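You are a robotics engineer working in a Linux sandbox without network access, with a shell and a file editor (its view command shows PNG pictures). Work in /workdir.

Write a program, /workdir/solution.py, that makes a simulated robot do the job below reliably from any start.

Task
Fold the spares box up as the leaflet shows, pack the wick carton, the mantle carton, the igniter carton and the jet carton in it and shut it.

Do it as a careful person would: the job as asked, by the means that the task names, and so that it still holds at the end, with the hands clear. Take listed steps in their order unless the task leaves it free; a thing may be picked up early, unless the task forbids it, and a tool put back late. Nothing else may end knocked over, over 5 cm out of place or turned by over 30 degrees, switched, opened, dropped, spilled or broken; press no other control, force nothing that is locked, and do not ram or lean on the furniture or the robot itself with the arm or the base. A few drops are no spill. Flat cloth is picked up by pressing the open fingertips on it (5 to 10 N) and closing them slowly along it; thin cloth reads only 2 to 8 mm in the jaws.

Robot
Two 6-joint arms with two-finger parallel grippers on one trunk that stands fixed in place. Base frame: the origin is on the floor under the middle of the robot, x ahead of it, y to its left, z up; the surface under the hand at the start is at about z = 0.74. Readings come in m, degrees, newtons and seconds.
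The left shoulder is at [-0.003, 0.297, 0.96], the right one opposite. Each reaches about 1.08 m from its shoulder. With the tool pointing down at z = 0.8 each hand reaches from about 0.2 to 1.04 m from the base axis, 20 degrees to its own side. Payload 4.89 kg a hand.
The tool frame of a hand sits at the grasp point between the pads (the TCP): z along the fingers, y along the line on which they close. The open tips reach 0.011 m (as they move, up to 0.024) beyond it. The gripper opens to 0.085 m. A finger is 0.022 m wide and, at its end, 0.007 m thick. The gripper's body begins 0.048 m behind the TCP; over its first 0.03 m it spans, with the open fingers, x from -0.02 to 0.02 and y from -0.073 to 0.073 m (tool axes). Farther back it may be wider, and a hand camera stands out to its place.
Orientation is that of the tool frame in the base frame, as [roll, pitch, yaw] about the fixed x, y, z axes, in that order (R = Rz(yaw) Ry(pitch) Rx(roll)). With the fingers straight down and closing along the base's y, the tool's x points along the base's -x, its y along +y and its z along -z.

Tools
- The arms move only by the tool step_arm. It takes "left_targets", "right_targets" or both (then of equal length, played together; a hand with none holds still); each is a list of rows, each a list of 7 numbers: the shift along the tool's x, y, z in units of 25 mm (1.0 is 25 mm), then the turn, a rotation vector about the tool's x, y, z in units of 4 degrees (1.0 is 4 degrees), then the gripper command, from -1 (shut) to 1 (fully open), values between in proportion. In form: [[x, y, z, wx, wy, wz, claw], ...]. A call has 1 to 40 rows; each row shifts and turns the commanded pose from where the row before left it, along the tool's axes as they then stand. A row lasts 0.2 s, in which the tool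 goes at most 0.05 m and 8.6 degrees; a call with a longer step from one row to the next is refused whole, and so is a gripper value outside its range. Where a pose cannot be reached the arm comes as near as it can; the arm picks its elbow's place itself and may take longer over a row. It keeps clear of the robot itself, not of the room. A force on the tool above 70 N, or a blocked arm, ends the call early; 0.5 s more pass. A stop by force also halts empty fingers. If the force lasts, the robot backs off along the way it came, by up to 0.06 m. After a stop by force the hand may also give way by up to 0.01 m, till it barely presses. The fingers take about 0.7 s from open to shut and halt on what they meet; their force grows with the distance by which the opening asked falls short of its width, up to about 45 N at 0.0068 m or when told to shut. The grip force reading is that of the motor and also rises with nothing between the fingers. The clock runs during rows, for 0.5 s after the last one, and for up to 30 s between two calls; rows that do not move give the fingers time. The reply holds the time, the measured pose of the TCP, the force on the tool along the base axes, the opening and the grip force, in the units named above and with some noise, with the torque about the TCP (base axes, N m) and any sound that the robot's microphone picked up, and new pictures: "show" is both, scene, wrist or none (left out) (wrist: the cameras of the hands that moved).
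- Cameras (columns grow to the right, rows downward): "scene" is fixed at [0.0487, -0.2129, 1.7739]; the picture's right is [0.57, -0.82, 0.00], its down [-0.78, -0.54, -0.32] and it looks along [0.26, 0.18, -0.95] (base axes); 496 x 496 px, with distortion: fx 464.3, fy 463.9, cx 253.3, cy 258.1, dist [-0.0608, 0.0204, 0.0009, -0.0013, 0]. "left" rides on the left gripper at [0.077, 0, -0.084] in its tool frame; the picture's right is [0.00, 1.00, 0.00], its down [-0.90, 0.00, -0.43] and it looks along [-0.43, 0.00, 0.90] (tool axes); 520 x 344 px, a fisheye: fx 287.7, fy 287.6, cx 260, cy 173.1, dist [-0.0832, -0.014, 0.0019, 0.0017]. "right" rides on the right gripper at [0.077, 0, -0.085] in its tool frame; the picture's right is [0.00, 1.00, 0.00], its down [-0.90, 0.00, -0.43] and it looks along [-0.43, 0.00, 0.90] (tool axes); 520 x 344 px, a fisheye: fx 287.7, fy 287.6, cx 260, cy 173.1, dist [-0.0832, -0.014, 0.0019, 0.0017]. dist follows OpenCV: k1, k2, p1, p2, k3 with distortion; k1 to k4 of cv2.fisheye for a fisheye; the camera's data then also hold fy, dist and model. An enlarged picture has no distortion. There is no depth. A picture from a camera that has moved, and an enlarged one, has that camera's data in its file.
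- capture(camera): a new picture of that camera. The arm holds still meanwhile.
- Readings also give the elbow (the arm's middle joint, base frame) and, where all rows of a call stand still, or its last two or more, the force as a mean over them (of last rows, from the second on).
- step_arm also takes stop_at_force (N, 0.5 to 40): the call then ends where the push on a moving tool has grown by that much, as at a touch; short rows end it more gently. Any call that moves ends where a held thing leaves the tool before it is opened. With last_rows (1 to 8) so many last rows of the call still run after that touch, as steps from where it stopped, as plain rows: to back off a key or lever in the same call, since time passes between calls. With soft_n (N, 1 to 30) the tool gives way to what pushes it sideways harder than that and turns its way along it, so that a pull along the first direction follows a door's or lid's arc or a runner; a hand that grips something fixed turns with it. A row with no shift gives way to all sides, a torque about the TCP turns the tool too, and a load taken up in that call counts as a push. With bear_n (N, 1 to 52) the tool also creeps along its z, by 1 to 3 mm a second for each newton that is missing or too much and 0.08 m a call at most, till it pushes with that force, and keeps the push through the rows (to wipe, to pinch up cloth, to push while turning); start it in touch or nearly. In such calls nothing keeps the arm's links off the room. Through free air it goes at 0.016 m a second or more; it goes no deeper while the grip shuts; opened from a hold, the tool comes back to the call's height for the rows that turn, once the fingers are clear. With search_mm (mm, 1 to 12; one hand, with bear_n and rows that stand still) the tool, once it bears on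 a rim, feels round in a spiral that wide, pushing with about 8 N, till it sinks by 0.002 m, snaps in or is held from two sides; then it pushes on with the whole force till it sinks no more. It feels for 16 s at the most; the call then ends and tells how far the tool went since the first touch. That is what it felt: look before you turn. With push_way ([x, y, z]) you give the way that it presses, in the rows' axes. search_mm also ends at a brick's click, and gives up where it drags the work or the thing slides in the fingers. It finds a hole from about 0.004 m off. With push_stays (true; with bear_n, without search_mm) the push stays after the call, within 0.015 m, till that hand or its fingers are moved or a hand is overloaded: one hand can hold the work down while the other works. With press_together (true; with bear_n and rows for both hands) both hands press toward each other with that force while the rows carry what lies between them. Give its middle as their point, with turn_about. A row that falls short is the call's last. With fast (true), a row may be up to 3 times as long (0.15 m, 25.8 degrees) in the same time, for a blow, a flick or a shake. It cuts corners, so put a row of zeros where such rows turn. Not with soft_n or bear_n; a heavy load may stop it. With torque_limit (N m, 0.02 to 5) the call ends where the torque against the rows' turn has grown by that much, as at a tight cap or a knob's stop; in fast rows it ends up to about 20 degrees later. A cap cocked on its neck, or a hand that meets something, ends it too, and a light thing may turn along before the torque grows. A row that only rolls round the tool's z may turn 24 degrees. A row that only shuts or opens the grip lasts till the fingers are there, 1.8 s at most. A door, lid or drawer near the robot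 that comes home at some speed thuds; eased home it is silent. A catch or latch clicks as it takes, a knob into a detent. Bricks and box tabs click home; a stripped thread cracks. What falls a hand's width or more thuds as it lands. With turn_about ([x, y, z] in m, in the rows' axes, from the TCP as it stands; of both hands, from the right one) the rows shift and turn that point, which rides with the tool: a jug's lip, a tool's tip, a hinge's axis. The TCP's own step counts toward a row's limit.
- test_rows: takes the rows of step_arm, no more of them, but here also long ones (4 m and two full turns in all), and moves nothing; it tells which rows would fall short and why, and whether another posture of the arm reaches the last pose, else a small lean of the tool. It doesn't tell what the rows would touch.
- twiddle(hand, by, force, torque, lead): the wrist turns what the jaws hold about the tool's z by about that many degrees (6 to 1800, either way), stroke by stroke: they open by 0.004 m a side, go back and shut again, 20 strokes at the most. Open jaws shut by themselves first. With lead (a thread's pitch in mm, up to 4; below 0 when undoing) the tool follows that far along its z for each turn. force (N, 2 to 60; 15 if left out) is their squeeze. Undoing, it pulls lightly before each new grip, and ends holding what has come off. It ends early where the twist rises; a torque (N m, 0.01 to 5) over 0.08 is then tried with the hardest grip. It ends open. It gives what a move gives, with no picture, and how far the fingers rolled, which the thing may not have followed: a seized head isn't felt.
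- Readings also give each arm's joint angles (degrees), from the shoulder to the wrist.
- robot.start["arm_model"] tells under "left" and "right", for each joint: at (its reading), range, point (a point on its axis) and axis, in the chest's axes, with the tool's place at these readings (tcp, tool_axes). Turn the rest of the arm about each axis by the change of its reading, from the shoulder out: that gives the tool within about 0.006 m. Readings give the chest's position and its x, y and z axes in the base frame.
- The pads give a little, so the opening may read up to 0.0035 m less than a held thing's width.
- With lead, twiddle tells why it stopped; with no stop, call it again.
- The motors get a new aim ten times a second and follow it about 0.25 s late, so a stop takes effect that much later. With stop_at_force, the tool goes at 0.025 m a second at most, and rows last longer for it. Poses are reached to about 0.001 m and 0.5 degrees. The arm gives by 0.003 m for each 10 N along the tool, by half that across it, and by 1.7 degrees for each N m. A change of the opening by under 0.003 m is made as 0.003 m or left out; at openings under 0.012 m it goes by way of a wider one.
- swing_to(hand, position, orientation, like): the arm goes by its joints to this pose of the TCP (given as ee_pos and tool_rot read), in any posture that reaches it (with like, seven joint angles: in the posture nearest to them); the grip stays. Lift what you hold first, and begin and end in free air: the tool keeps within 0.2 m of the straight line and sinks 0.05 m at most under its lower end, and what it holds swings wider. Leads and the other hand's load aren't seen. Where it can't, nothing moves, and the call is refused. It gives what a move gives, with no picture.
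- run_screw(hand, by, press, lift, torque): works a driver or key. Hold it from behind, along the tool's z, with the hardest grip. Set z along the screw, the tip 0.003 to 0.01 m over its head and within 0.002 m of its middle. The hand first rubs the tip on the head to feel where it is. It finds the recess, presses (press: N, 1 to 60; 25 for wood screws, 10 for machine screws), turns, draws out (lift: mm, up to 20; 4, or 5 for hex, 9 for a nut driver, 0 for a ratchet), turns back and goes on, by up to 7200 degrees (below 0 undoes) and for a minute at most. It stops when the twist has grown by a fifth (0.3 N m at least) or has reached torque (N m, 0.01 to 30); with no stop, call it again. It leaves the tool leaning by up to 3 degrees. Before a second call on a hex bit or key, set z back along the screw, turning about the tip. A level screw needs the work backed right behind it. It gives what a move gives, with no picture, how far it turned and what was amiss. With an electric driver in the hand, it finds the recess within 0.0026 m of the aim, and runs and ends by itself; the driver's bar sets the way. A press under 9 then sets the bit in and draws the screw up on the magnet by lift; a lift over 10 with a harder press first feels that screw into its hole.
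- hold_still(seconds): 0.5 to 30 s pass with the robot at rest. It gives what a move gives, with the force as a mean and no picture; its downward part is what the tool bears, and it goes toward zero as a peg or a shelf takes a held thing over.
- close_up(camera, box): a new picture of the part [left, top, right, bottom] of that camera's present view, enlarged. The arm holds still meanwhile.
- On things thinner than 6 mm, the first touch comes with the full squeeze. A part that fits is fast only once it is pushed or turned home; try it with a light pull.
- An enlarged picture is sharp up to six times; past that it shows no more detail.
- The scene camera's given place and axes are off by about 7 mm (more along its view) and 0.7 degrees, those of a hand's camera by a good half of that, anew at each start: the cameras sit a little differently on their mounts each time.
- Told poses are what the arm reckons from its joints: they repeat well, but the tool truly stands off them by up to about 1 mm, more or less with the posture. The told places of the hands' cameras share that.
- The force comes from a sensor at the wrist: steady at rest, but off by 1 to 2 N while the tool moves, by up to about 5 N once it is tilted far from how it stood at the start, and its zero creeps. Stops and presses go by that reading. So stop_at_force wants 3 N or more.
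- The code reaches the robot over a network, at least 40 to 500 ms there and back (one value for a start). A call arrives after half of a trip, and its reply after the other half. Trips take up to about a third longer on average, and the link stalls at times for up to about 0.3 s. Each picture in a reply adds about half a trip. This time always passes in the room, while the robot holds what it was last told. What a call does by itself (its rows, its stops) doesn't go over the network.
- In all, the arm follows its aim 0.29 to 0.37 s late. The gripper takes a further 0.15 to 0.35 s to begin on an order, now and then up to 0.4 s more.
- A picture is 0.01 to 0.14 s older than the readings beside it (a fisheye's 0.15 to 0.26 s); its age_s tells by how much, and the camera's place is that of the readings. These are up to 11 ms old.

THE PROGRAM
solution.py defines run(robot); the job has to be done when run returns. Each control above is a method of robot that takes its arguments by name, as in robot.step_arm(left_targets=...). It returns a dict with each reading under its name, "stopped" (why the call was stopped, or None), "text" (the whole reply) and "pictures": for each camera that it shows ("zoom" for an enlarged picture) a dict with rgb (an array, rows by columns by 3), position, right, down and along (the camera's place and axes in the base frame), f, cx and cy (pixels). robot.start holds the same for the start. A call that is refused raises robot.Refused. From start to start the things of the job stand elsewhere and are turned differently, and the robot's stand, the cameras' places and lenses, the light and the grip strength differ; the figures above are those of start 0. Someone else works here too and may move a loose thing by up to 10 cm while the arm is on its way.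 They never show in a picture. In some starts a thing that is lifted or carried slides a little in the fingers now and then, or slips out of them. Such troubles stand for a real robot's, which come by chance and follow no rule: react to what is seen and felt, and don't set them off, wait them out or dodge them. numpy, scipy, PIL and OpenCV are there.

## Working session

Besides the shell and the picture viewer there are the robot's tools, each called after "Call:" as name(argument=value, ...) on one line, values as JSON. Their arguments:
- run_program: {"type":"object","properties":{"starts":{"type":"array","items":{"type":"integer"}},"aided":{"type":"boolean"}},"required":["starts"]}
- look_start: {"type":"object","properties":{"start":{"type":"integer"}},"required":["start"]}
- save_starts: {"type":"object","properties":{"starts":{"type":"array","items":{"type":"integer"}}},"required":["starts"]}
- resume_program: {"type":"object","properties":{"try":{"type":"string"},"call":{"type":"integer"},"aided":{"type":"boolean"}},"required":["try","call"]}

Start 0 reads:
clock: 0.0
left_ee_pos: [0.5603, 0.0113, 1.023]
left_tool_rot: [-180.0, 0.0, -179.9]
left_contact_force: [0.0, 0.0, 0.0]
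left_ft_torque: [0.0, 0.0, 0.0]
left_finger_gap: 0.0853
left_grip_force: 0.1
left_joint angles: [27.3, 20.8, 0.0, 82.8, 103.7, 90.0, 27.3]
left_elbow: [0.191, 0.345, 1.3571]
right_ee_pos: [0.4504, -0.4208, 1.0302]
right_tool_rot: [180.0, 0.0, 180.0]
right_contact_force: [0.0, 0.0, 0.0]
right_ft_torque: [0.0, 0.0, 0.0]
right_finger_gap: 0.0853
right_grip_force: 0.2
right_joint angles: [-20.2, -15.4, 0.0, 119.8, 104.4, 90.0, -20.2]
right_elbow: [-0.0441, -0.3739, 1.3698]
chest position: [0.0, 0.0001, 0.9601]
chest axes: [[1.0, 0.0004, 0.0], [-0.0004, 1.0, 0.0], [0.0, 0.0, 1.0]]
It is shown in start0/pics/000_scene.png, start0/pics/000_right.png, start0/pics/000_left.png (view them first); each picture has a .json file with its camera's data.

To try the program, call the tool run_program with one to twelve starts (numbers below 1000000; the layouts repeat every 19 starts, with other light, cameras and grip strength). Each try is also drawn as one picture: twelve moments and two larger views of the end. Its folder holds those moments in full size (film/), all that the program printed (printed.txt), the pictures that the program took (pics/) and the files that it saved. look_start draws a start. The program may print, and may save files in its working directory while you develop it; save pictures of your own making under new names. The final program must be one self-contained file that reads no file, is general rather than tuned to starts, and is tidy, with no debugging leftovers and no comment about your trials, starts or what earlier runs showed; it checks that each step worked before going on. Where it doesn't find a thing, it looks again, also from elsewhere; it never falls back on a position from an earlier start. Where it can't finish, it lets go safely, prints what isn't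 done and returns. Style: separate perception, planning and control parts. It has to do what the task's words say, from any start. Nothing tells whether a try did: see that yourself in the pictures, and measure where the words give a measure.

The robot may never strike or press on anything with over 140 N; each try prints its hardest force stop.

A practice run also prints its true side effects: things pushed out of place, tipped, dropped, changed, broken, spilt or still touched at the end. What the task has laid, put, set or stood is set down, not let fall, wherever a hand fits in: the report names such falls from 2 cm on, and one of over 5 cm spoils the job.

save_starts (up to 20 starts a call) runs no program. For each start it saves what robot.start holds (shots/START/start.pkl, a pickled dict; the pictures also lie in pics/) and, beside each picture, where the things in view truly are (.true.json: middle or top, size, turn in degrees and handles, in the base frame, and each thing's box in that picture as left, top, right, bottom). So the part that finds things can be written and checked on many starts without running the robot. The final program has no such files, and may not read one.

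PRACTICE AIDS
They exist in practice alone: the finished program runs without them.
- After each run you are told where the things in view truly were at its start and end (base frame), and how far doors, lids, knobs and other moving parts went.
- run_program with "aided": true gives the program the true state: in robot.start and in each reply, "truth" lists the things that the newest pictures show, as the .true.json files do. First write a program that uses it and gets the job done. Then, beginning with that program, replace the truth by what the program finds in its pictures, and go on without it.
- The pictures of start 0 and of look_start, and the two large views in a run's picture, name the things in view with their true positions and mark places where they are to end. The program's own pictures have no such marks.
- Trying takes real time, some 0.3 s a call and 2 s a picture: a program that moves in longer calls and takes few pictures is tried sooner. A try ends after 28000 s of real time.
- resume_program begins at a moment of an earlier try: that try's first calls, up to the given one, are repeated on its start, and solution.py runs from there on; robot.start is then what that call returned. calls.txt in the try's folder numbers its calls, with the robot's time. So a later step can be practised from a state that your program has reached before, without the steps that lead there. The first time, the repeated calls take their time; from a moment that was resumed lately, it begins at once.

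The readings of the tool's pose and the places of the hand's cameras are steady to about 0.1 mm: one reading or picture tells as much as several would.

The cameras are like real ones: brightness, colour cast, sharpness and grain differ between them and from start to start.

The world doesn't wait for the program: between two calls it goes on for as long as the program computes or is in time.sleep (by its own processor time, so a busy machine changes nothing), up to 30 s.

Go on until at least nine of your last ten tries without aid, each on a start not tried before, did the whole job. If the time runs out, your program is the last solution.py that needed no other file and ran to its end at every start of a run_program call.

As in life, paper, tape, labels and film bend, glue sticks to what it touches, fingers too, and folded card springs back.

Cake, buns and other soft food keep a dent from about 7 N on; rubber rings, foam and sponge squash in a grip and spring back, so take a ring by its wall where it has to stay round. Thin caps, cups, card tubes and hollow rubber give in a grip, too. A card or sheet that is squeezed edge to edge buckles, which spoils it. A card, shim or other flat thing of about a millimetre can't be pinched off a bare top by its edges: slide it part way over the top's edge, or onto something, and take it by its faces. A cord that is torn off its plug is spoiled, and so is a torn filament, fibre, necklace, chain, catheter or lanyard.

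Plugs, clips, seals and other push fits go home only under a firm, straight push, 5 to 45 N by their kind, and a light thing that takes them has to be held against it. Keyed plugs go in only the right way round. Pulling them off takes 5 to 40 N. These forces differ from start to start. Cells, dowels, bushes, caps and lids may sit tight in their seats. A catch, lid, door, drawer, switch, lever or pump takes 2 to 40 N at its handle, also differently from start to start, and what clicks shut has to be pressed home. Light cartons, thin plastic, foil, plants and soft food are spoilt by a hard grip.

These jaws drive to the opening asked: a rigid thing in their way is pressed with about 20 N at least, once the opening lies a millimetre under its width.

```bash
cd /workdir; ls -laR . | head -50; cat start0/pics/*.json; nproc; free -g; python3 -c "import cv2, scipy, numpy; print(cv2.__version__, scipy.__version__, numpy.__version__)"
```

```text
.:
total 16
drwxr-xr-x  4 agent agent 4096 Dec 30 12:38 .
drwxr-xr-x 22 root  root  4096 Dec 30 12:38 ..
drwxr-xr-x  2 agent agent 4096 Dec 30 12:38 pics
drwxr-xr-x  3 agent agent 4096 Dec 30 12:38 start0

./pics:
total 8
drwxr-xr-x 2 agent agent 4096 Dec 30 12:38 .
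drwxr-xr-x 4 agent agent 4096 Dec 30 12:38 ..

./start0:
total 12
drwxr-xr-x 3 agent agent 4096 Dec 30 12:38 .
drwxr-xr-x 4 agent agent 4096 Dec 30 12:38 ..
drwxr-xr-x 2 agent agent 4096 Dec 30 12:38 pics

./start0/pics:
total 884
drwxr-xr-x 2 agent agent   4096 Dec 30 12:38 .
drwxr-xr-x 3 agent agent   4096 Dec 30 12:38 ..
-rw-r--r-- 1 agent agent    272 Jan  1  1970 000_left.json
-rw-r--r-- 1 agent agent 261495 Jan  1  1970 000_left.png
-rw-r--r-- 1 agent agent    272 Jan  1  1970 000_right.json
-rw-r--r-- 1 agent agent 264243 Jan  1  1970 000_right.png
-rw-r--r-- 1 agent agent    278 Jan  1  1970 000_scene.json
-rw-r--r-- 1 agent agent 355698 Jan  1  1970 000_scene.png
{"position": [0.4834, 0.012, 1.1073], "right": [0.0011, 1.0, -0.0003], "down": [0.9025, -0.0008, 0.4307], "along": [0.4307, -0.0006, -0.9025], "f": 287.7, "cx": 260.0, "cy": 173.1, "fy": 287.6, "dist": [-0.0832, -0.014, 0.0019, 0.0017], "model": "fisheye", "age_s": 0.247}{"position": [0.3741, -0.421, 1.1149], "right": [0.0015, 1.0, 0.0001], "down": [0.9027, -0.0015, 0.4302], "along": [0.4302, -0.0006, -0.9027], "f": 287.7, "cx": 260.0, "cy": 173.1, "fy": 287.6, "dist": [-0.0832, -0.014, 0.0019, 0.0017], "model": "fisheye", "age_s": 0.231}{"position": [0.0487, -0.2129, 1.7739], "right": [0.5673, -0.8235, 0.0], "down": [-0.7808, -0.5379, -0.3177], "along": [0.2616, 0.1802, -0.9482], "f": 464.3, "cx": 253.3, "cy": 258.1, "fy": 463.9, "dist": [-0.0608, 0.0204, 0.0009, -0.0013, 0], "model": "radial", "age_s": 0.061}2
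               total        used        free      shared  buff/cache   available
Mem:               3           0           3           0           0           3
Swap:              0           0           0
4.12.0 1.16.1 2.3.5
```

View /workdir/start0/pics/000_scene.png

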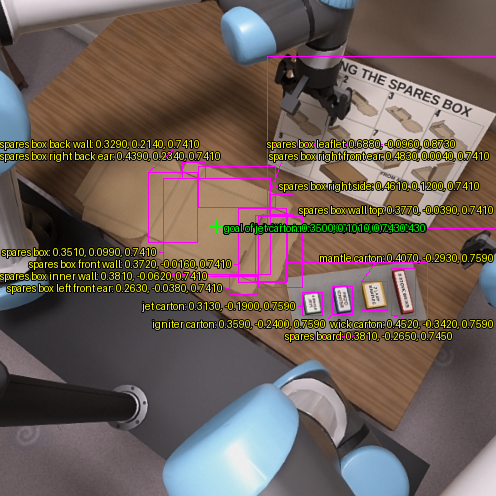

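View /workdir/start0/pics/000_right.png

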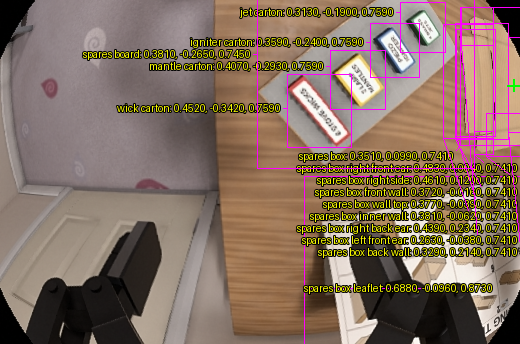

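View /workdir/start0/pics/000_left.png

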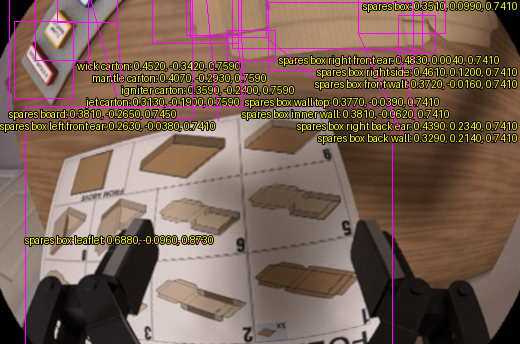

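Call:
save_starts(starts=[0,1,2,3,4,5,6,7,8,9,10,11,12,13,14,15,16,17,18])

```text
shots/0: start.pkl, pics/000_scene.true.json, pics/000_right.true.json, pics/000_left.true.json
shots/1: start.pkl, pics/000_scene.true.json, pics/000_right.true.json, pics/000_left.true.json
shots/2: start.pkl, pics/000_scene.true.json, pics/000_right.true.json, pics/000_left.true.json
shots/3: start.pkl, pics/000_scene.true.json, pics/000_right.true.json, pics/000_left.true.json
shots/4: start.pkl, pics/000_scene.true.json, pics/000_right.true.json, pics/000_left.true.json
shots/5: start.pkl, pics/000_scene.true.json, pics/000_right.true.json, pics/000_left.true.json
shots/6: start.pkl, pics/000_scene.true.json, pics/000_right.true.json, pics/000_left.true.json
shots/7: start.pkl, pics/000_scene.true.json, pics/000_right.true.json, pics/000_left.true.json
shots/8: start.pkl, pics/000_scene.true.json, pics/000_right.true.json, pics/000_left.true.json
shots/9: start.pkl, pics/000_scene.true.json, pics/000_right.true.json, pics/000_left.true.json
shots/10: start.pkl, pics/000_scene.true.json, pics/000_right.true.json, pics/000_left.true.json
shots/11: start.pkl, pics/000_scene.true.json, pics/000_right.true.json, pics/000_left.true.json
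shots/12: start.pkl, pics/000_scene.true.json, pics/000_right.true.json, pics/000_left.true.json
shots/13: start.pkl, pics/000_scene.true.json, pics/000_right.true.json, pics/000_left.true.json
shots/14: start.pkl, pics/000_scene.true.json, pics/000_right.true.json, pics/000_left.true.json
shots/15: start.pkl, pics/000_scene.true.json, pics/000_right.true.json, pics/000_left.true.json
shots/16: start.pkl, pics/000_scene.true.json, pics/000_right.true.json, pics/000_left.true.json
shots/17: start.pkl, pics/000_scene.true.json, pics/000_right.true.json, pics/000_left.true.json
shots/18: start.pkl, pics/000_scene.true.json, pics/000_right.true.json, pics/000_left.true.json
```

```bash
cd /workdir; ls shots/0 shots/0/pics; cat shots/0/pics/000_scene.true.json; echo; python3 -c "
import pickle
d=pickle.load(open('shots/0/start.pkl','rb'))
for k,v in d.items():
    if k=='pictures':
        for c,p in v.items(): print(c,{a:(b if a!='rgb' else b.shape) for a,b in p.items()})
    else: print(k,':',v)
"
```

```text
shots/0:
pics
start.pkl

shots/0/pics:
000_left.json
000_left.png
000_left.true.json
000_right.json
000_right.png
000_right.true.json
000_scene.json
000_scene.png
000_scene.true.json
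{"time_s": 0.0, "things": [{"name": "spares box", "centre": [0.351, 0.099, 0.741], "size": [0.183, 0.193, 0.003], "yaw": 11.0, "tilt": 0, "foot_top_z": [0.74, 0.743], "box": [163, 178, 270, 274]}, {"name": "wick carton", "centre": [0.452, -0.342, 0.759], "size": [0.1, 0.026, 0.017], "yaw": -138.0, "tilt": 0, "foot_top_z": [0.751, 0.768], "box": [391, 268, 415, 315]}, {"name": "spares box inside", "top": [0.35, 0.101, 0.743], "size": [0.156, 0.156], "yaw": 11.0}, {"name": "mantle carton", "centre": [0.407, -0.293, 0.759], "size": [0.056, 0.044, 0.017], "yaw": -138.0, "tilt": 0, "foot_top_z": [0.751, 0.768], "box": [361, 281, 387, 310]}, {"name": "igniter carton", "centre": [0.359, -0.24, 0.759], "size": [0.058, 0.032, 0.017], "yaw": -138.0, "tilt": 0, "foot_top_z": [0.751, 0.768], "box": [332, 286, 352, 314]}, {"name": "jet carton", "centre": [0.313, -0.19, 0.759], "size": [0.044, 0.036, 0.017], "yaw": -138.0, "tilt": 0, "foot_top_z": [0.751, 0.768], "box": [302, 292, 322, 315]}, {"name": "spares box leaflet", "centre": [0.688, -0.096, 0.873], "size": [0.42, 0.193, 0.265], "yaw": -79.0, "tilt": 0, "foot_top_z": [0.74, 1.005], "box": [267, 56, 498, 228]}, {"name": "spares box right front ear", "centre": [0.483, 0.004, 0.741], "handles": [[0.482, -0.016, 0.741]], "moves": "turns", "axis": [-0.98, -0.19, 0.0], "pivot": [0.479, 0.029, 0.741], "now": 0.0, "shut_open": [90.0, 0.0], "box": [269, 194, 293, 214]}, {"name": "spares box right side", "centre": [0.461, 0.12, 0.741], "moves": "turns", "axis": [0.19, -0.98, 0.0], "pivot": [0.441, 0.116, 0.741], "now": 0.0, "shut_open": [90.0, 0.0], "box": [198, 166, 275, 207]}, {"name": "spares board", "centre": [0.381, -0.265, 0.745], "size": [0.14, 0.3, 0.011], "yaw": -138.0, "tilt": 0, "foot_top_z": [0.74, 0.751], "box": [285, 262, 427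, 339]}, {"name": "spares box front wall", "centre": [0.372, -0.016, 0.741], "moves": "turns", "axis": [-0.98, -0.19, 0.0], "pivot": [0.369, 0.004, 0.741], "now": -0.0, "shut_open": [90.0, 0.0], "box": [238, 208, 286, 282]}, {"name": "spares box wall top", "centre": [0.377, -0.039, 0.741], "moves": "turns", "axis": [-0.98, -0.19, 0.0], "pivot": [0.376, -0.036, 0.741], "now": 0.0, "shut_open": [90.0, 0.0], "box": [255, 215, 287, 281]}, {"name": "spares box inner wall", "centre": [0.381, -0.062, 0.741], "handles": [[0.383, -0.073, 0.741]], "moves": "turns", "axis": [-0.98, -0.19, 0.0], "pivot": [0.377, -0.042, 0.741], "now": 0.0, "shut_open": [90.0, 0.0], "box": [258, 216, 302, 287]}, {"name": "spares box right back ear", "centre": [0.439, 0.234, 0.741], "handles": [[0.432, 0.25, 0.741]], "moves": "turns", "axis": [0.98, 0.19, 0.0], "pivot": [0.444, 0.212, 0.741], "now": 0.0, "shut_open": [90.0, 0.0], "box": [182, 162, 205, 178]}, {"name": "spares box left front ear", "centre": [0.263, -0.038, 0.741], "handles": [[0.275, -0.055, 0.741]], "moves": "turns", "axis": [-0.98, -0.19, 0.0], "pivot": [0.258, -0.013, 0.741], "now": 0.0, "shut_open": [90.0, 0.0], "box": [229, 275, 257, 294]}, {"name": "spares box back wall", "centre": [0.329, 0.214, 0.741], "moves": "turns", "axis": [0.98, 0.19, 0.0], "pivot": [0.333, 0.194, 0.741], "now": -0.0, "shut_open": [90.0, 0.0], "box": [148, 172, 197, 242]}]}
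stopped : None
text : clock: 0.0
left_ee_pos: [0.5603, 0.0113, 1.023]
left_tool_rot: [-180.0, 0.0, -179.9]
left_contact_force: [0.0, 0.0, 0.0]
left_ft_torque: [0.0, 0.0, 0.0]
left_finger_gap: 0.0853
left_grip_force: 0.1
left_joint angles: [27.3, 20.8, 0.0, 82.8, 103.7, 90.0, 27.3]
left_elbow: [0.191, 0.345, 1.3571]
right_ee_pos: [0.4504, -0.4208, 1.0302]
right_tool_rot: [180.0, 0.0, 180.0]
right_contact_force: [0.0, 0.0, 0.0]
right_ft_torque: [0.0, 0.0, 0.0]
right_finger_gap: 0.0853
right_grip_force: 0.2
right_joint angles: [-20.2, -15.4, 0.0, 119.8, 104.4, 90.0, -20.2]
right_elbow: [-0.0441, -0.3739, 1.3698]
chest position: [0.0, 0.0001, 0.9601]
chest axes: [[1.0, 0.0004, 0.0], [-0.0004, 1.0, 0.0], [0.0, 0.0, 1.0]]
clock : 0.0
left_ee_pos : [0.5603, 0.0113, 1.023]
left_tool_rot : [-180.0, 0.0, -179.9]
left_contact_force : [0.0, 0.0, 0.0]
left_ft_torque : [0.0, 0.0, 0.0]
left_finger_gap : 0.0853
left_grip_force : 0.1
left_joint angles : [27.3, 20.8, 0.0, 82.8, 103.7, 90.0, 27.3]
left_elbow : [0.191, 0.345, 1.3571]
right_ee_pos : [0.4504, -0.4208, 1.0302]
right_tool_rot : [180.0, 0.0, 180.0]
right_contact_force : [0.0, 0.0, 0.0]
right_ft_torque : [0.0, 0.0, 0.0]
right_finger_gap : 0.0853
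right_grip_force : 0.2
right_joint angles : [-20.2, -15.4, 0.0, 119.8, 104.4, 90.0, -20.2]
right_elbow : [-0.0441, -0.3739, 1.3698]
chest position : [0.0, 0.0001, 0.9601]
chest axes : [[1.0, 0.0004, 0.0], [-0.0004, 1.0, 0.0], [0.0, 0.0, 1.0]]
scene {'position': array([ 0.0487, -0.2129,  1.7739]), 'right': array([ 0.5673, -0.8235,  0.    ]), 'down': array([-0.7808, -0.5379, -0.3177]), 'along': array([ 0.2616,  0.1802, -0.9482]), 'f': 464.3, 'cx': 253.3, 'cy': 258.1, 'fy': 463.9, 'dist': array([-0.0608,  0.0204,  0.0009, -0.0013,  0.    ]), 'model': 'radial', 'age_s': 0.061, 'rgb': (496, 496, 3)}
right {'position': array([ 0.3741, -0.421 ,  1.1149]), 'right': array([1.5e-03, 1.0e+00, 1.0e-04]), 'down': array([ 0.9027, -0.0015,  0.4302]), 'along': array([ 4.302e-01, -6.000e-04, -9.027e-01]), 'f': 287.7, 'cx': 260.0, 'cy': 173.1, 'fy': 287.6, 'dist': array([-0.0832, -0.014 ,  0.0019,  0.0017]), 'model': 'fisheye', 'age_s': 0.231, 'rgb': (344, 520, 3)}
left {'position': array([0.4834, 0.012 , 1.1073]), 'right': array([ 1.1e-03,  1.0e+00, -3.0e-04]), 'down': array([ 9.025e-01, -8.000e-04,  4.307e-01]), 'along': array([ 4.307e-01, -6.000e-04, -9.025e-01]), 'f': 287.7, 'cx': 260.0, 'cy': 173.1, 'fy': 287.6, 'dist': array([-0.0832, -0.014 ,  0.0019,  0.0017]), 'model': 'fisheye', 'age_s': 0.247, 'rgb': (344, 520, 3)}
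arm_model : {'left': {'at': [27.29, 20.81, 0.0, 82.82, 103.67, 90.01, 27.33], 'range': [[-170.0, 170.0], [-95.0, 112.0], [0.0, 0.0], [2.0, 164.0], [-66.0, 273.0], [-170.0, 170.0], [-175.0, 175.0]], 'point': [[0.06, 0.42, 0.0], [-0.0033, 0.2974, 0.0], [-0.0033, 0.2974, 0.0], [0.191, 0.3445, 0.3973], [0.5295, 0.1699, 0.3049], [0.4713, 0.057, 0.3049], [0.5602, 0.0111, 0.2049]], 'axis': [[0.0, 0.0, -1.0], [0.4585, 0.8887, 0.0], [0.0, 0.0, 0.0], [0.4585, 0.8887, 0.0], [-0.4585, -0.8887, 0.0], [0.8887, -0.4585, 0.0006], [-0.0006, 0.0002, 1.0]], 'slides': [False, False, False, False, False, False, False], 'tcp': [0.5603, 0.0111, 0.0629], 'tool_axes': [[-1.0, -0.0006, -0.0006], [-0.0006, 1.0, -0.0002], [0.0006, -0.0002, -1.0]]}, 'right': {'at': [-20.19, -15.44, 0.0, 119.84, 104.39, 90.0, -20.18], 'range': [[-170.0, 170.0], [-95.0, 112.0], [0.0, 0.0], [2.0, 164.0], [-66.0, 273.0], [-170.0, 170.0], [-175.0, 175.0]], 'point': [[0.06, -0.42, 0.0], [0.1076, -0.2905, 0.0], [0.1076, -0.2905, 0.0], [-0.0438, -0.3744, 0.4097], [0.3126, -0.5054, 0.3122], [0.3564, -0.3862, 0.3122], [0.4502, -0.4208, 0.2121]], 'axis': [[0.0, 0.0, 1.0], [0.3452, 0.9385, 0.0], [0.0, 0.0, 0.0], [0.3452, 0.9385, 0.0], [-0.3452, -0.9385, 0.0], [-0.9385, 0.3452, 0.0002], [-0.0003, 0.0, -1.0]], 'slides': [False, False, False, False, False, False, False], 'tcp': [0.4502, -0.4207, 0.0701], 'tool_axes': [[-1.0, 0.0002, 0.0003], [0.0002, 1.0, 0.0], [-0.0003, 0.0, -1.0]]}}
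```

```bash
cd /workdir; mkdir -p v; python3 -c "
import cv2,numpy as np
ims=[cv2.imread(f'shots/{i}/pics/000_scene.png') for i in range(19)]+[np.zeros((496,496,3),np.uint8)]
for i,im in enumerate(ims): cv2.putText(im,str(i),(5,25),0,1,(0,255,0),2)
for k,(a,b) in enumerate([(0,6),(6,12),(12,18)]):
    s=ims[a:b]
    cv2.imwrite(f'v/m{k}.png',np.vstack([np.hstack(s[:3]),np.hstack(s[3:])]))
cv2.imwrite('v/s0.png',cv2.resize(ims[0],None,fx=2.5,fy=2.5,interpolation=cv2.INTER_CUBIC))
"
```

```text
(no output)
```

View /workdir/v/s0.png

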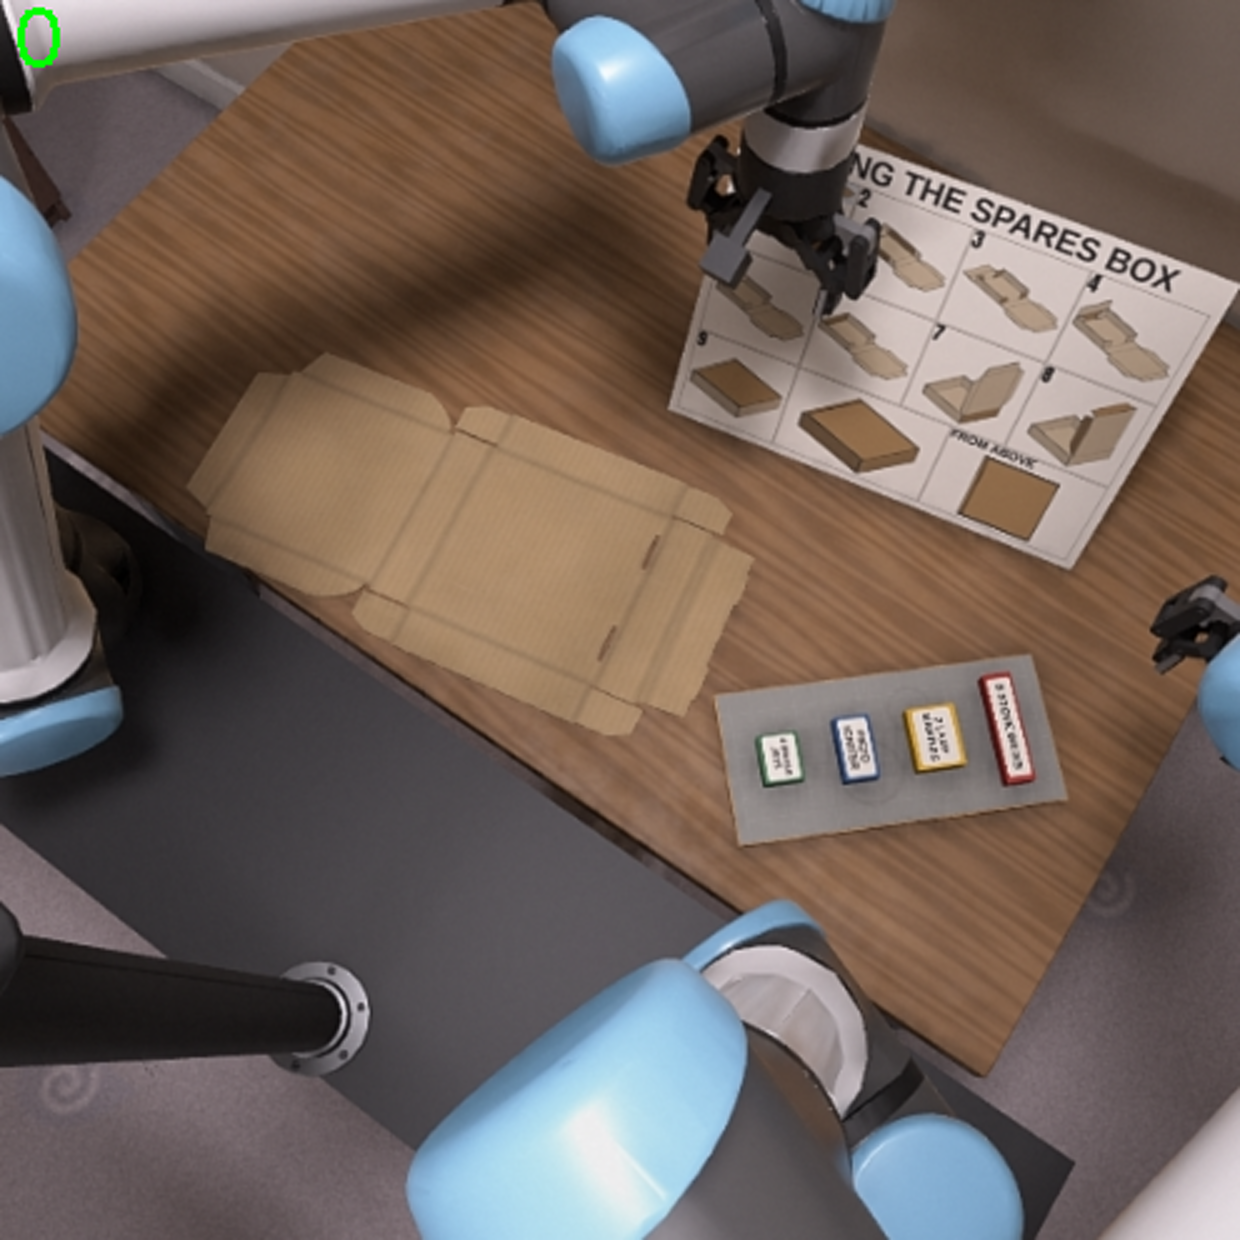

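View /workdir/v/m0.png

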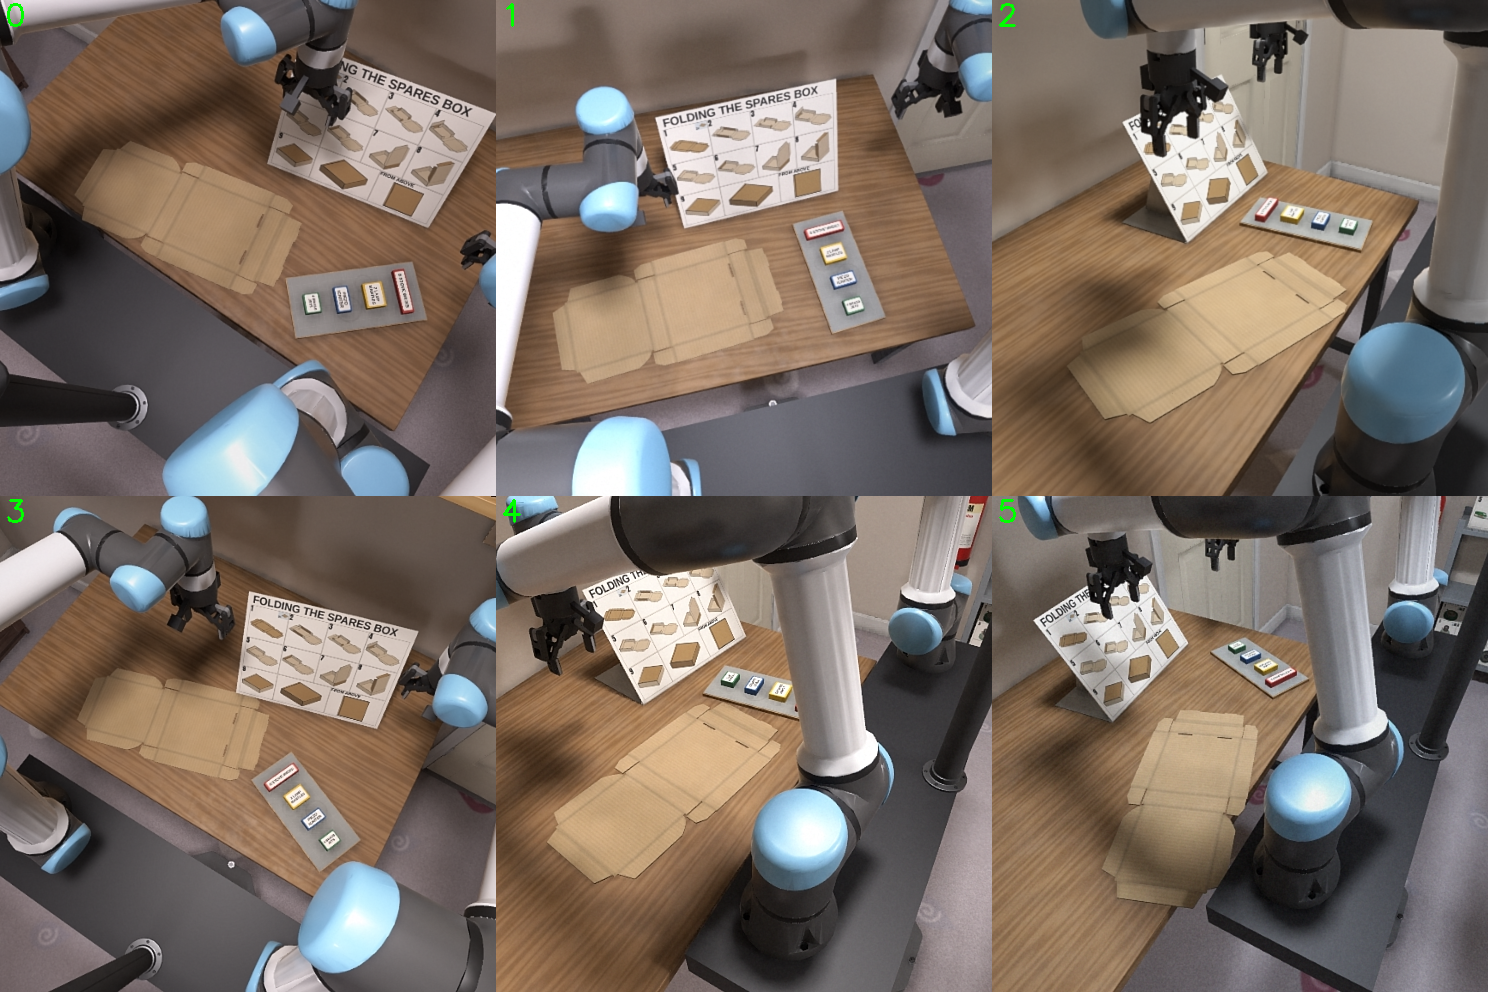

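View /workdir/v/m1.png

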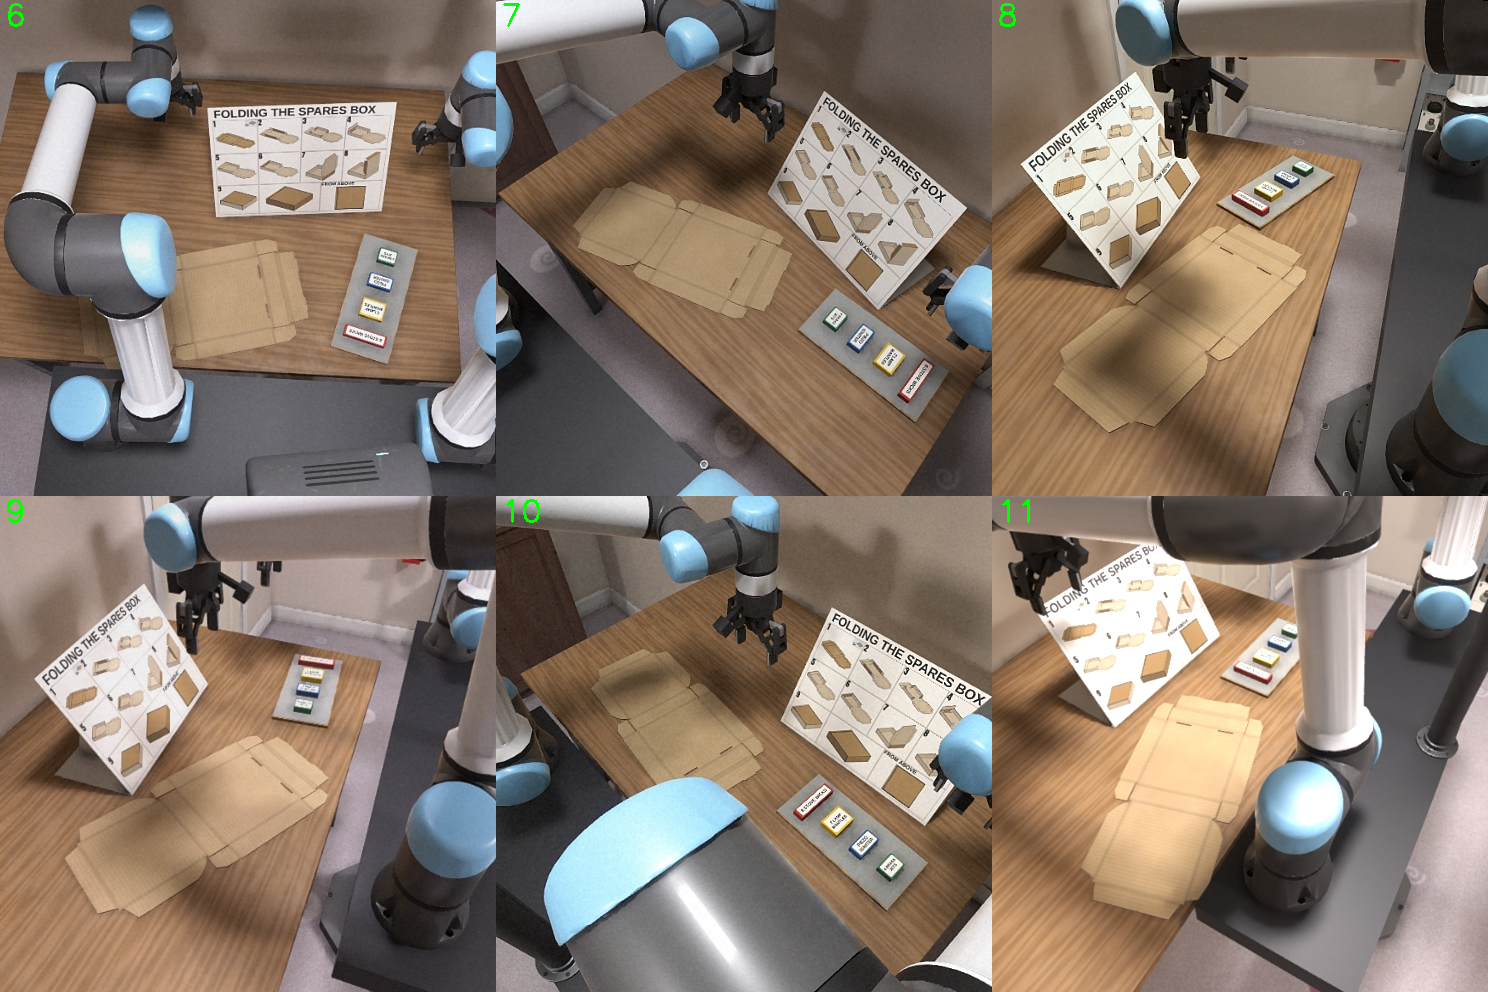

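View /workdir/v/m2.png

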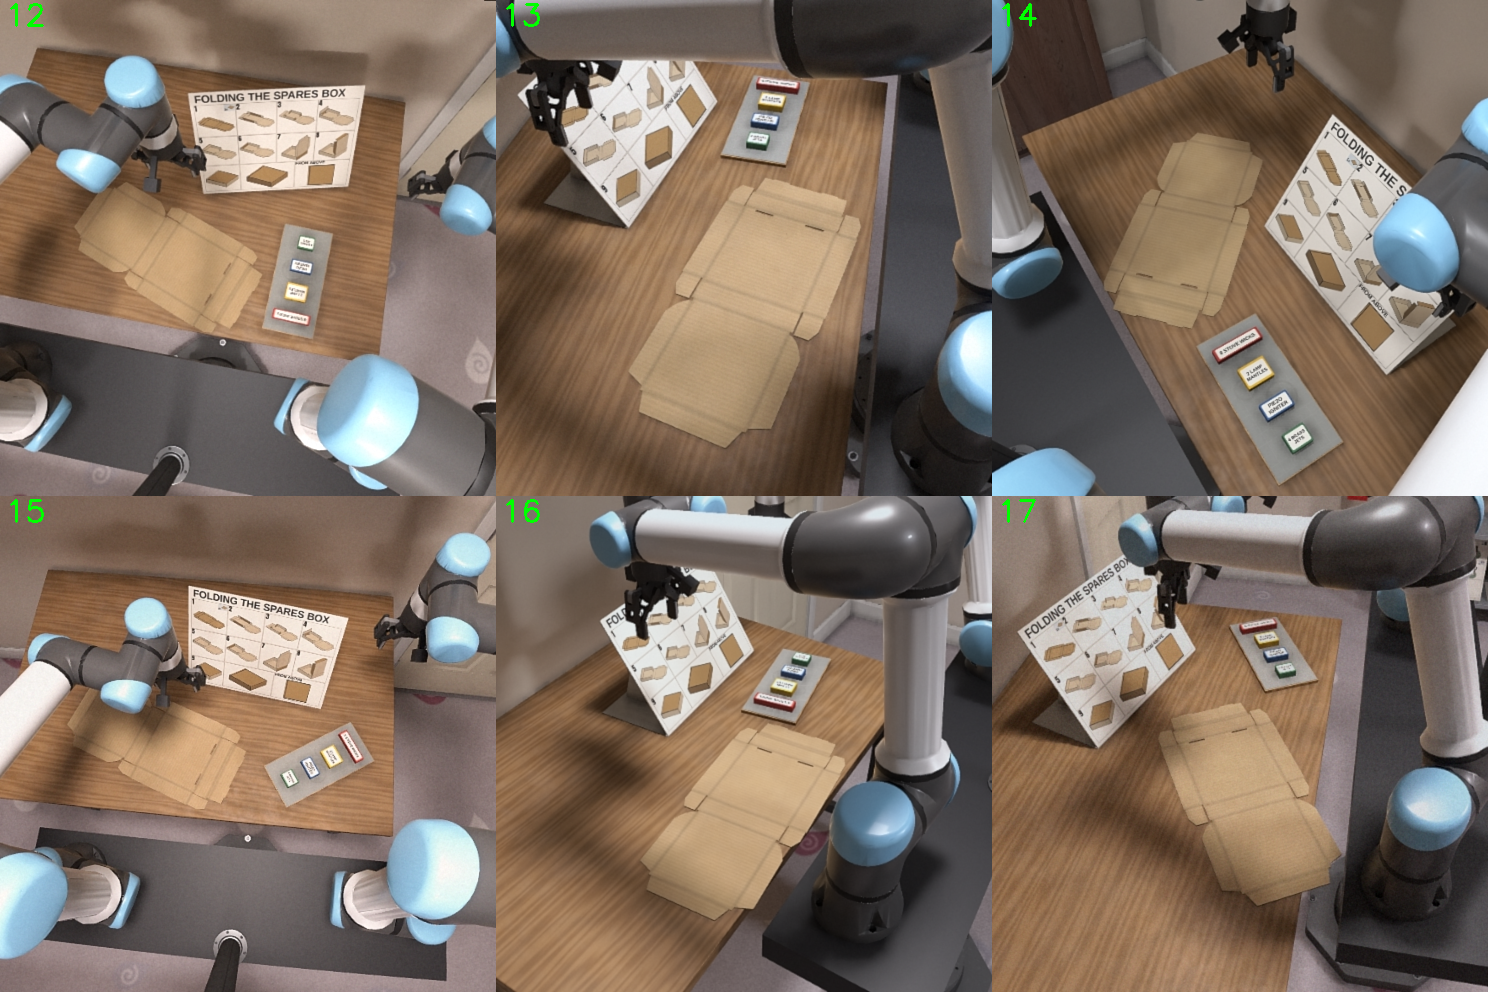

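```bash
cd /workdir; python3 -c "
import json,pickle,numpy as np
names=set()
for i in range(19):
    T={}
    for c in ['scene','left','right']:
        for t in json.load(open(f'shots/{i}/pics/000_{c}.true.json'))['things']: T[t['name']]=t
    names|=set(T)
    d=pickle.load(open(f'shots/{i}/start.pkl','rb'))
    b=T['spares box'];l=T.get('spares box leaflet');s=T.get('spares board')
    print(i,b['centre'],b['size'],b['yaw'],'| leaf',l['centre'][:2],l['yaw'],'| board',s['centre'],s['yaw'],'| L',d['left_ee_pos'],d['chest position'], d['arm_model']['left']['point'][0])
print(sorted(names))
"
python3 - <<'E'
import json,numpy as np
seen={}
for i in range(19):
    T={}
    for c in ['scene','left','right']:
        for t in json.load(open(f'/workdir/shots/{i}/pics/000_{c}.true.json'))['things']: T[t['name']]=t
    b=T['spares box']; a=np.radians(b['yaw']); R=np.array([[np.cos(a),-np.sin(a),0],[np.sin(a),np.cos(a),0],[0,0,1]]); c=np.array(b['centre'])
    for n,t in T.items():
        if 'pivot' in t:
            seen.setdefault(n,[]).append(np.r_[R.T@(np.array(t['centre'])-c),R.T@(np.array(t['pivot'])-c),R.T@np.array(t['axis']),R.T@(np.array(t.get('handles',[c])[0])-c),t['shut_open']])
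        elif 'carton' in n: seen.setdefault(n,[]).append(np.array(t['size']))
        elif 'inside' in n: seen.setdefault(n,[]).append(np.r_[R.T@(np.array(t['top'])-c),t['size']])
np.set_printoptions(precision=4,suppress=True,linewidth=200)
for n,v in sorted(seen.items()):
    v=np.array(v);print(n,len(v));print('  ',v.mean(0));print('  ',v.std(0))
E
```

```text
0 [0.351, 0.099, 0.741] [0.183, 0.193, 0.003] 11.0 | leaf [0.688, -0.096] -79.0 | board [0.381, -0.265, 0.745] -138.0 | L [0.5603, 0.0113, 1.023] [0.0, 0.0001, 0.9601] [0.06, 0.42, 0.0]
igniter carton 19
   [0.058 0.032 0.017]
   [0. 0. 0.]
jet carton 19
   [0.044 0.036 0.017]
   [0. 0. 0.]
mantle carton 19
   [0.056 0.044 0.017]
   [0. 0. 0.]
spares box back wall 17
   [ 0.0003  0.1168  0.      0.0004  0.0964  0.      1.0001 -0.0016  0.      0.      0.      0.     90.      0.    ]
   [0.0007 0.0003 0.     0.0006 0.0002 0.     0.003  0.0059 0.     0.     0.     0.     0.     0.    ]
spares box front wall 16
   [-0.0001 -0.1172  0.      0.0001 -0.0968  0.     -1.0005  0.0012  0.      0.      0.      0.     90.      0.    ]
   [0.0009 0.0002 0.     0.0006 0.0004 0.     0.0028 0.0057 0.     0.     0.     0.     0.     0.    ]
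spares box inner wall 11
   [-0.0005 -0.164   0.     -0.0004 -0.1441  0.     -1.0004  0.0037  0.     -0.0004 -0.1756  0.     90.      0.    ]
   [0.0008 0.0003 0.     0.0007 0.0004 0.     0.003  0.0028 0.     0.0009 0.0003 0.     0.     0.    ]
spares box inside 19
   [0.0002 0.0016 0.002  0.156  0.156 ]
   [0.0004 0.0005 0.     0.     0.    ]
spares box left back ear 5
   [-0.111   0.1165  0.     -0.1118  0.0935  0.      0.9996 -0.0017  0.     -0.1024  0.1335  0.     90.      0.    ]
   [0.0005 0.0005 0.     0.0006 0.0007 0.     0.0025 0.0059 0.     0.0004 0.0007 0.     0.     0.    ]
spares box left front ear 4
   [-0.1125 -0.1182  0.     -0.1127 -0.0927  0.     -1.0004  0.0027  0.     -0.1038 -0.1371  0.     90.      0.    ]
   [0.0006 0.0006 0.     0.0006 0.0005 0.     0.0022 0.0019 0.     0.0008 0.0007 0.     0.     0.    ]
spares box left lid wing 2
   [-0.1011  0.2323  0.     -0.0859  0.2295  0.      0.0048  0.9969  0.     -0.1103  0.2411  0.     90.      0.    ]
   [0.0003 0.0002 0.     0.0001 0.0004 0.     0.0043 0.0007 0.     0.     0.0002 0.     0.     0.    ]
spares box left side 9
   [-0.1118  0.0003  0.     -0.0915  0.0003  0.      0.0042  1.0001  0.      0.      0.      0.     90.      0.    ]
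   [0.0004 0.0007 0.     0.0004 0.0006 0.     0.0038 0.0031 0.     0.     0.     0.     0.     0.    ]
spares box lid 7
   [ 0.0001  0.2288  0.      0.0002  0.1371  0.      0.9996  0.0017  0.      0.      0.      0.     90.      0.    ]
   [0.0014 0.0003 0.     0.0011 0.0003 0.     0.0028 0.0073 0.     0.     0.     0.     0.     0.    ]
spares box lid flap 2
   [ 0.0001  0.336   0.      0.0003  0.3198  0.      0.9995  0.0031  0.      0.0003  0.3444  0.     90.      0.    ]
   [0.0016 0.0001 0.     0.0013 0.     0.     0.0018 0.0036 0.     0.0011 0.0003 0.     0.     0.    ]
spares box right back ear 18
   [ 0.1118  0.1162  0.      0.1127  0.0931  0.      1.0002 -0.0008  0.      0.1078  0.133   0.     90.      0.    ]
   [0.0008 0.0006 0.     0.0007 0.0007 0.     0.0029 0.006  0.     0.0008 0.0007 0.     0.     0.    ]
spares box right front ear 17
   [ 0.1117 -0.1187  0.      0.1126 -0.0933  0.     -1.0005  0.0006  0.      0.1075 -0.1378  0.     90.      0.    ]
   [0.0007 0.0006 0.     0.0006 0.0007 0.     0.0028 0.006  0.     0.0008 0.0007 0.     0.     0.    ]
spares box right lid wing 11
   [ 0.1027  0.2317  0.      0.0872  0.2289  0.      0.0009 -0.9999  0.      0.1116  0.2403  0.     90.      0.    ]
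   [0.0015 0.0006 0.     0.0017 0.0006 0.     0.007  0.0026 0.     0.0017 0.0008 0.     0.     0.    ]
spares box right side 19
   [ 0.1121 -0.0003  0.      0.0917 -0.0003  0.     -0.0011 -1.0001  0.      0.      0.      0.     90.      0.    ]
   [0.0004 0.0007 0.     0.0005 0.0006 0.     0.006  0.0029 0.     0.     0.     0.     0.     0.    ]
spares box wall top 13
   [-0.0002 -0.1408  0.     -0.0002 -0.1373  0.     -1.0008  0.0029  0.      0.      0.      0.     90.      0.    ]
   [0.0007 0.0004 0.     0.0007 0.0003 0.     0.0029 0.0047 0.     0.     0.     0.     0.     0.    ]
wick carton 19
   [0.1   0.026 0.017]
   [0. 0. 0.]Traceback (most recent call last):
  File "<string>", line 11, in <module>
    print(i,b['centre'],b['size'],b['yaw'],'| leaf',l['centre'][:2],l['yaw'],'| board',s['centre'],s['yaw'],'| L',d['left_ee_pos'],d['chest position'], d['arm_model']['left']['point'][0])
                                                    ~^^^^^^^^^^
TypeError: 'NoneType' object is not subscriptable
```

```bash
cd /workdir; python3 -c "
import json,pickle,numpy as np
names=set()
for i in range(19):
    T={}
    for c in ['scene','left','right']:
        for t in json.load(open(f'shots/{i}/pics/000_{c}.true.json'))['things']: T[t['name']]=t
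    names|=set(T)
    d=pickle.load(open(f'shots/{i}/start.pkl','rb'))
    n={'centre':[0,0,0],'yaw':0}
    b=T['spares box'];l=T.get('spares box leaflet',n);s=T.get('spares board',n)
    print(i,b['centre'],b['yaw'],'| leaf',l['centre'][:2],l['yaw'],'| board',s['centre'][:2],s['yaw'],'| L',d['left_ee_pos'],d['right_ee_pos'],d['chest position'], d['arm_model']['left']['point'][0],d['pictures']['scene']['position'],d['pictures']['left']['f'],d['pictures']['left']['rgb'].shape, d['pictures']['left']['model'])
print(sorted(names))
"

```

```text
0 [0.351, 0.099, 0.741] 11.0 | leaf [0.688, -0.096] -79.0 | board [0.381, -0.265] -138.0 | L [0.5603, 0.0113, 1.023] [0.4504, -0.4208, 1.0302] [0.0, 0.0001, 0.9601] [0.06, 0.42, 0.0] [ 0.0487 -0.2129  1.7739] 287.7 (344, 520, 3) fisheye
1 [0.446, 0.158, 0.741] 5.0 | leaf [0, 0] 0 | board [0, 0] 0 | L [0.5659, 0.2268, 1.0337] [0.6671, -0.384, 1.0393] [0.0001, -0.0001, 0.9599] [0.06, 0.42, 0.0] [0.0945 0.1262 1.8612] 287.7 (344, 520, 3) fisheye
2 [0.402, 0.132, 0.741] -20.0 | leaf [0.743, -0.185] -87.0 | board [0, 0] 0 | L [0.537, 0.1604, 1.0641] [0.659, -0.3949, 1.0302] [-0.0002, 0.0, 0.96] [0.06, 0.42, 0.0] [0.0109 0.8139 1.4098] 287.7 (344, 520, 3) fisheye
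3 [0.477, 0.218, 0.741] 16.0 | leaf [0.768, 0.007] -75.0 | board [0, 0] 0 | L [0.6006, 0.2385, 1.0551] [0.6837, -0.2654, 1.0374] [-0.0001, 0.0001, 0.96] [0.06, 0.42, 0.0] [ 0.1627 -0.148   1.8188] 287.7 (344, 520, 3) fisheye
4 [0.407, 0.153, 0.741] -9.0 | leaf [0.696, -0.153] -98.0 | board [0, 0] 0 | L [0.6309, 0.2351, 0.977] [0.5852, -0.3423, 1.0681] [-0.0002, -0.0001, 0.96] [0.06, 0.42, 0.0] [-0.0555  0.75    1.4945] 287.7 (344, 520, 3) fisheye
5 [0.385, 0.24, 0.741] 20.0 | leaf [0.774, 0.021] -84.0 | board [0.439, -0.183] 66.0 | L [0.6226, 0.1337, 1.0365] [0.5977, -0.2726, 0.9993] [-0.0001, 0.0, 0.96] [0.06, 0.42, 0.0] [-0.053   0.7945  1.4775] 287.7 (344, 520, 3) fisheye
6 [0.357, 0.179, 0.741] 14.0 | leaf [0.681, 0.022] -85.0 | board [0.379, -0.178] 74.0 | L [0.7205, 0.3198, 0.9843] [0.6527, -0.2818, 0.9843] [-0.0, 0.0, 0.9599] [0.06, 0.42, 0.0] [-0.0191  0.0936  2.1336] 287.7 (344, 520, 3) fisheye
7 [0.522, 0.207, 0.741] 17.0 | leaf [0.808, -0.001] -103.0 | board [0.575, -0.228] 180.0 | L [0.6853, 0.2183, 1.0276] [0.5559, -0.321, 1.0393] [0.0001, -0.0001, 0.9599] [0.06, 0.42, 0.0] [ 0.1069 -0.2767  1.6969] 287.7 (344, 520, 3) fisheye
8 [0.495, 0.148, 0.741] -19.0 | leaf [0.771, 0.012] -90.0 | board [0.468, -0.21] -24.0 | L [0.5507, 0.1042, 1.0438] [0.6085, -0.2991, 1.0207] [-0.0002, 0.0001, 0.9601] [0.06, 0.42, 0.0] [0.2315 0.7935 1.4742] 287.7 (344, 520, 3) fisheye
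9 [0.436, 0.252, 0.741] -31.0 | leaf [0.744, 0.129] -88.0 | board [0.394, -0.164] -175.0 | L [0.5358, 0.1624, 1.0465] [0.5235, -0.1999, 1.023] [0.0001, -0.0, 0.9599] [0.06, 0.42, 0.0] [0.1767 0.8751 1.4973] 287.7 (344, 520, 3) fisheye
10 [0.391, 0.265, 0.741] -5.0 | leaf [0.698, -0.058] -87.0 | board [0.474, -0.179] 1.0 | L [0.5326, 0.1752, 0.9974] [0.526, -0.3165, 1.0029] [-0.0, -0.0, 0.9598] [0.06, 0.42, 0.0] [ 0.0381 -0.3461  1.6451] 287.7 (344, 520, 3) fisheye
11 [0.368, 0.261, 0.741] 16.0 | leaf [0.656, 0.062] -93.0 | board [0.379, -0.14] -2.0 | L [0.6249, 0.2749, 1.0698] [0.5329, -0.1741, 1.0145] [-0.0, 0.0, 0.9601] [0.06, 0.42, 0.0] [-0.0466  0.7612  1.541 ] 287.7 (344, 520, 3) fisheye
12 [0.405, 0.067, 0.741] -21.0 | leaf [0.766, -0.108] -77.0 | board [0.424, -0.234] 87.0 | L [0.5545, 0.0823, 1.0665] [0.6106, -0.4823, 1.007] [-0.0, 0.0001, 0.96] [0.06, 0.42, 0.0] [ 0.2352 -0.1509  1.8316] 287.7 (344, 520, 3) fisheye
13 [0.358, 0.11, 0.741] -11.0 | leaf [0.696, -0.12] -99.0 | board [0.441, -0.276] 179.0 | L [0.6587, 0.1326, 1.014] [0.6192, -0.4085, 0.9845] [-0.0001, -0.0, 0.9601] [0.06, 0.42, 0.0] [0.2445 0.7387 1.5281] 287.7 (344, 520, 3) fisheye
14 [0.369, 0.282, 0.741] -47.0 | leaf [0.656, 0.017] -90.0 | board [0.347, -0.096] -1.0 | L [0.6332, 0.3535, 1.0497] [0.5369, -0.1618, 1.0825] [-0.0001, 0.0002, 0.9601] [0.06, 0.42, 0.0] [ 0.1572 -0.3093  1.6775] 287.7 (344, 520, 3) fisheye
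15 [0.425, 0.214, 0.741] -20.0 | leaf [0.723, -0.005] -98.0 | board [0, 0] 0 | L [0.5289, 0.1861, 0.9931] [0.6393, -0.3265, 1.0783] [0.0002, 0.0001, 0.9599] [0.06, 0.42, 0.0] [ 0.1541 -0.0326  1.8602] 287.7 (344, 520, 3) fisheye
16 [0.365, 0.196, 0.741] 5.0 | leaf [0.745, -0.017] -86.0 | board [0.502, -0.142] 10.0 | L [0.599, 0.224, 1.0692] [0.6724, -0.3196, 0.98] [-0.0001, 0.0001, 0.9601] [0.06, 0.42, 0.0] [-0.1272  1.05    1.6809] 287.7 (344, 520, 3) fisheye
17 [0.426, 0.137, 0.741] 31.0 | leaf [0.756, -0.079] -107.0 | board [0.405, -0.276] -151.0 | L [0.5604, 0.01, 1.0291] [0.5161, -0.3895, 1.0025] [0.0, -0.0, 0.96] [0.06, 0.42, 0.0] [0.2121 1.0731 1.7166] 287.7 (344, 520, 3) fisheye
18 [0.532, 0.25, 0.741] -17.0 | leaf [0.804, -0.04] -93.0 | board [0.514, -0.178] 171.0 | L [0.6425, 0.3408, 1.0123] [0.6638, -0.2014, 1.0235] [0.0001, 0.0001, 0.9601] [0.06, 0.42, 0.0] [0.1382 0.8477 1.4374] 287.7 (344, 520, 3) fisheye
['igniter carton', 'jet carton', 'mantle carton', 'spares board', 'spares box', 'spares box back wall', 'spares box front wall', 'spares box inner wall', 'spares box inside', 'spares box leaflet', 'spares box left back ear', 'spares box left front ear', 'spares box left lid wing', 'spares box left side', 'spares box lid', 'spares box lid flap', 'spares box right back ear', 'spares box right front ear', 'spares box right lid wing', 'spares box right side', 'spares box wall top', 'wick carton']
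```

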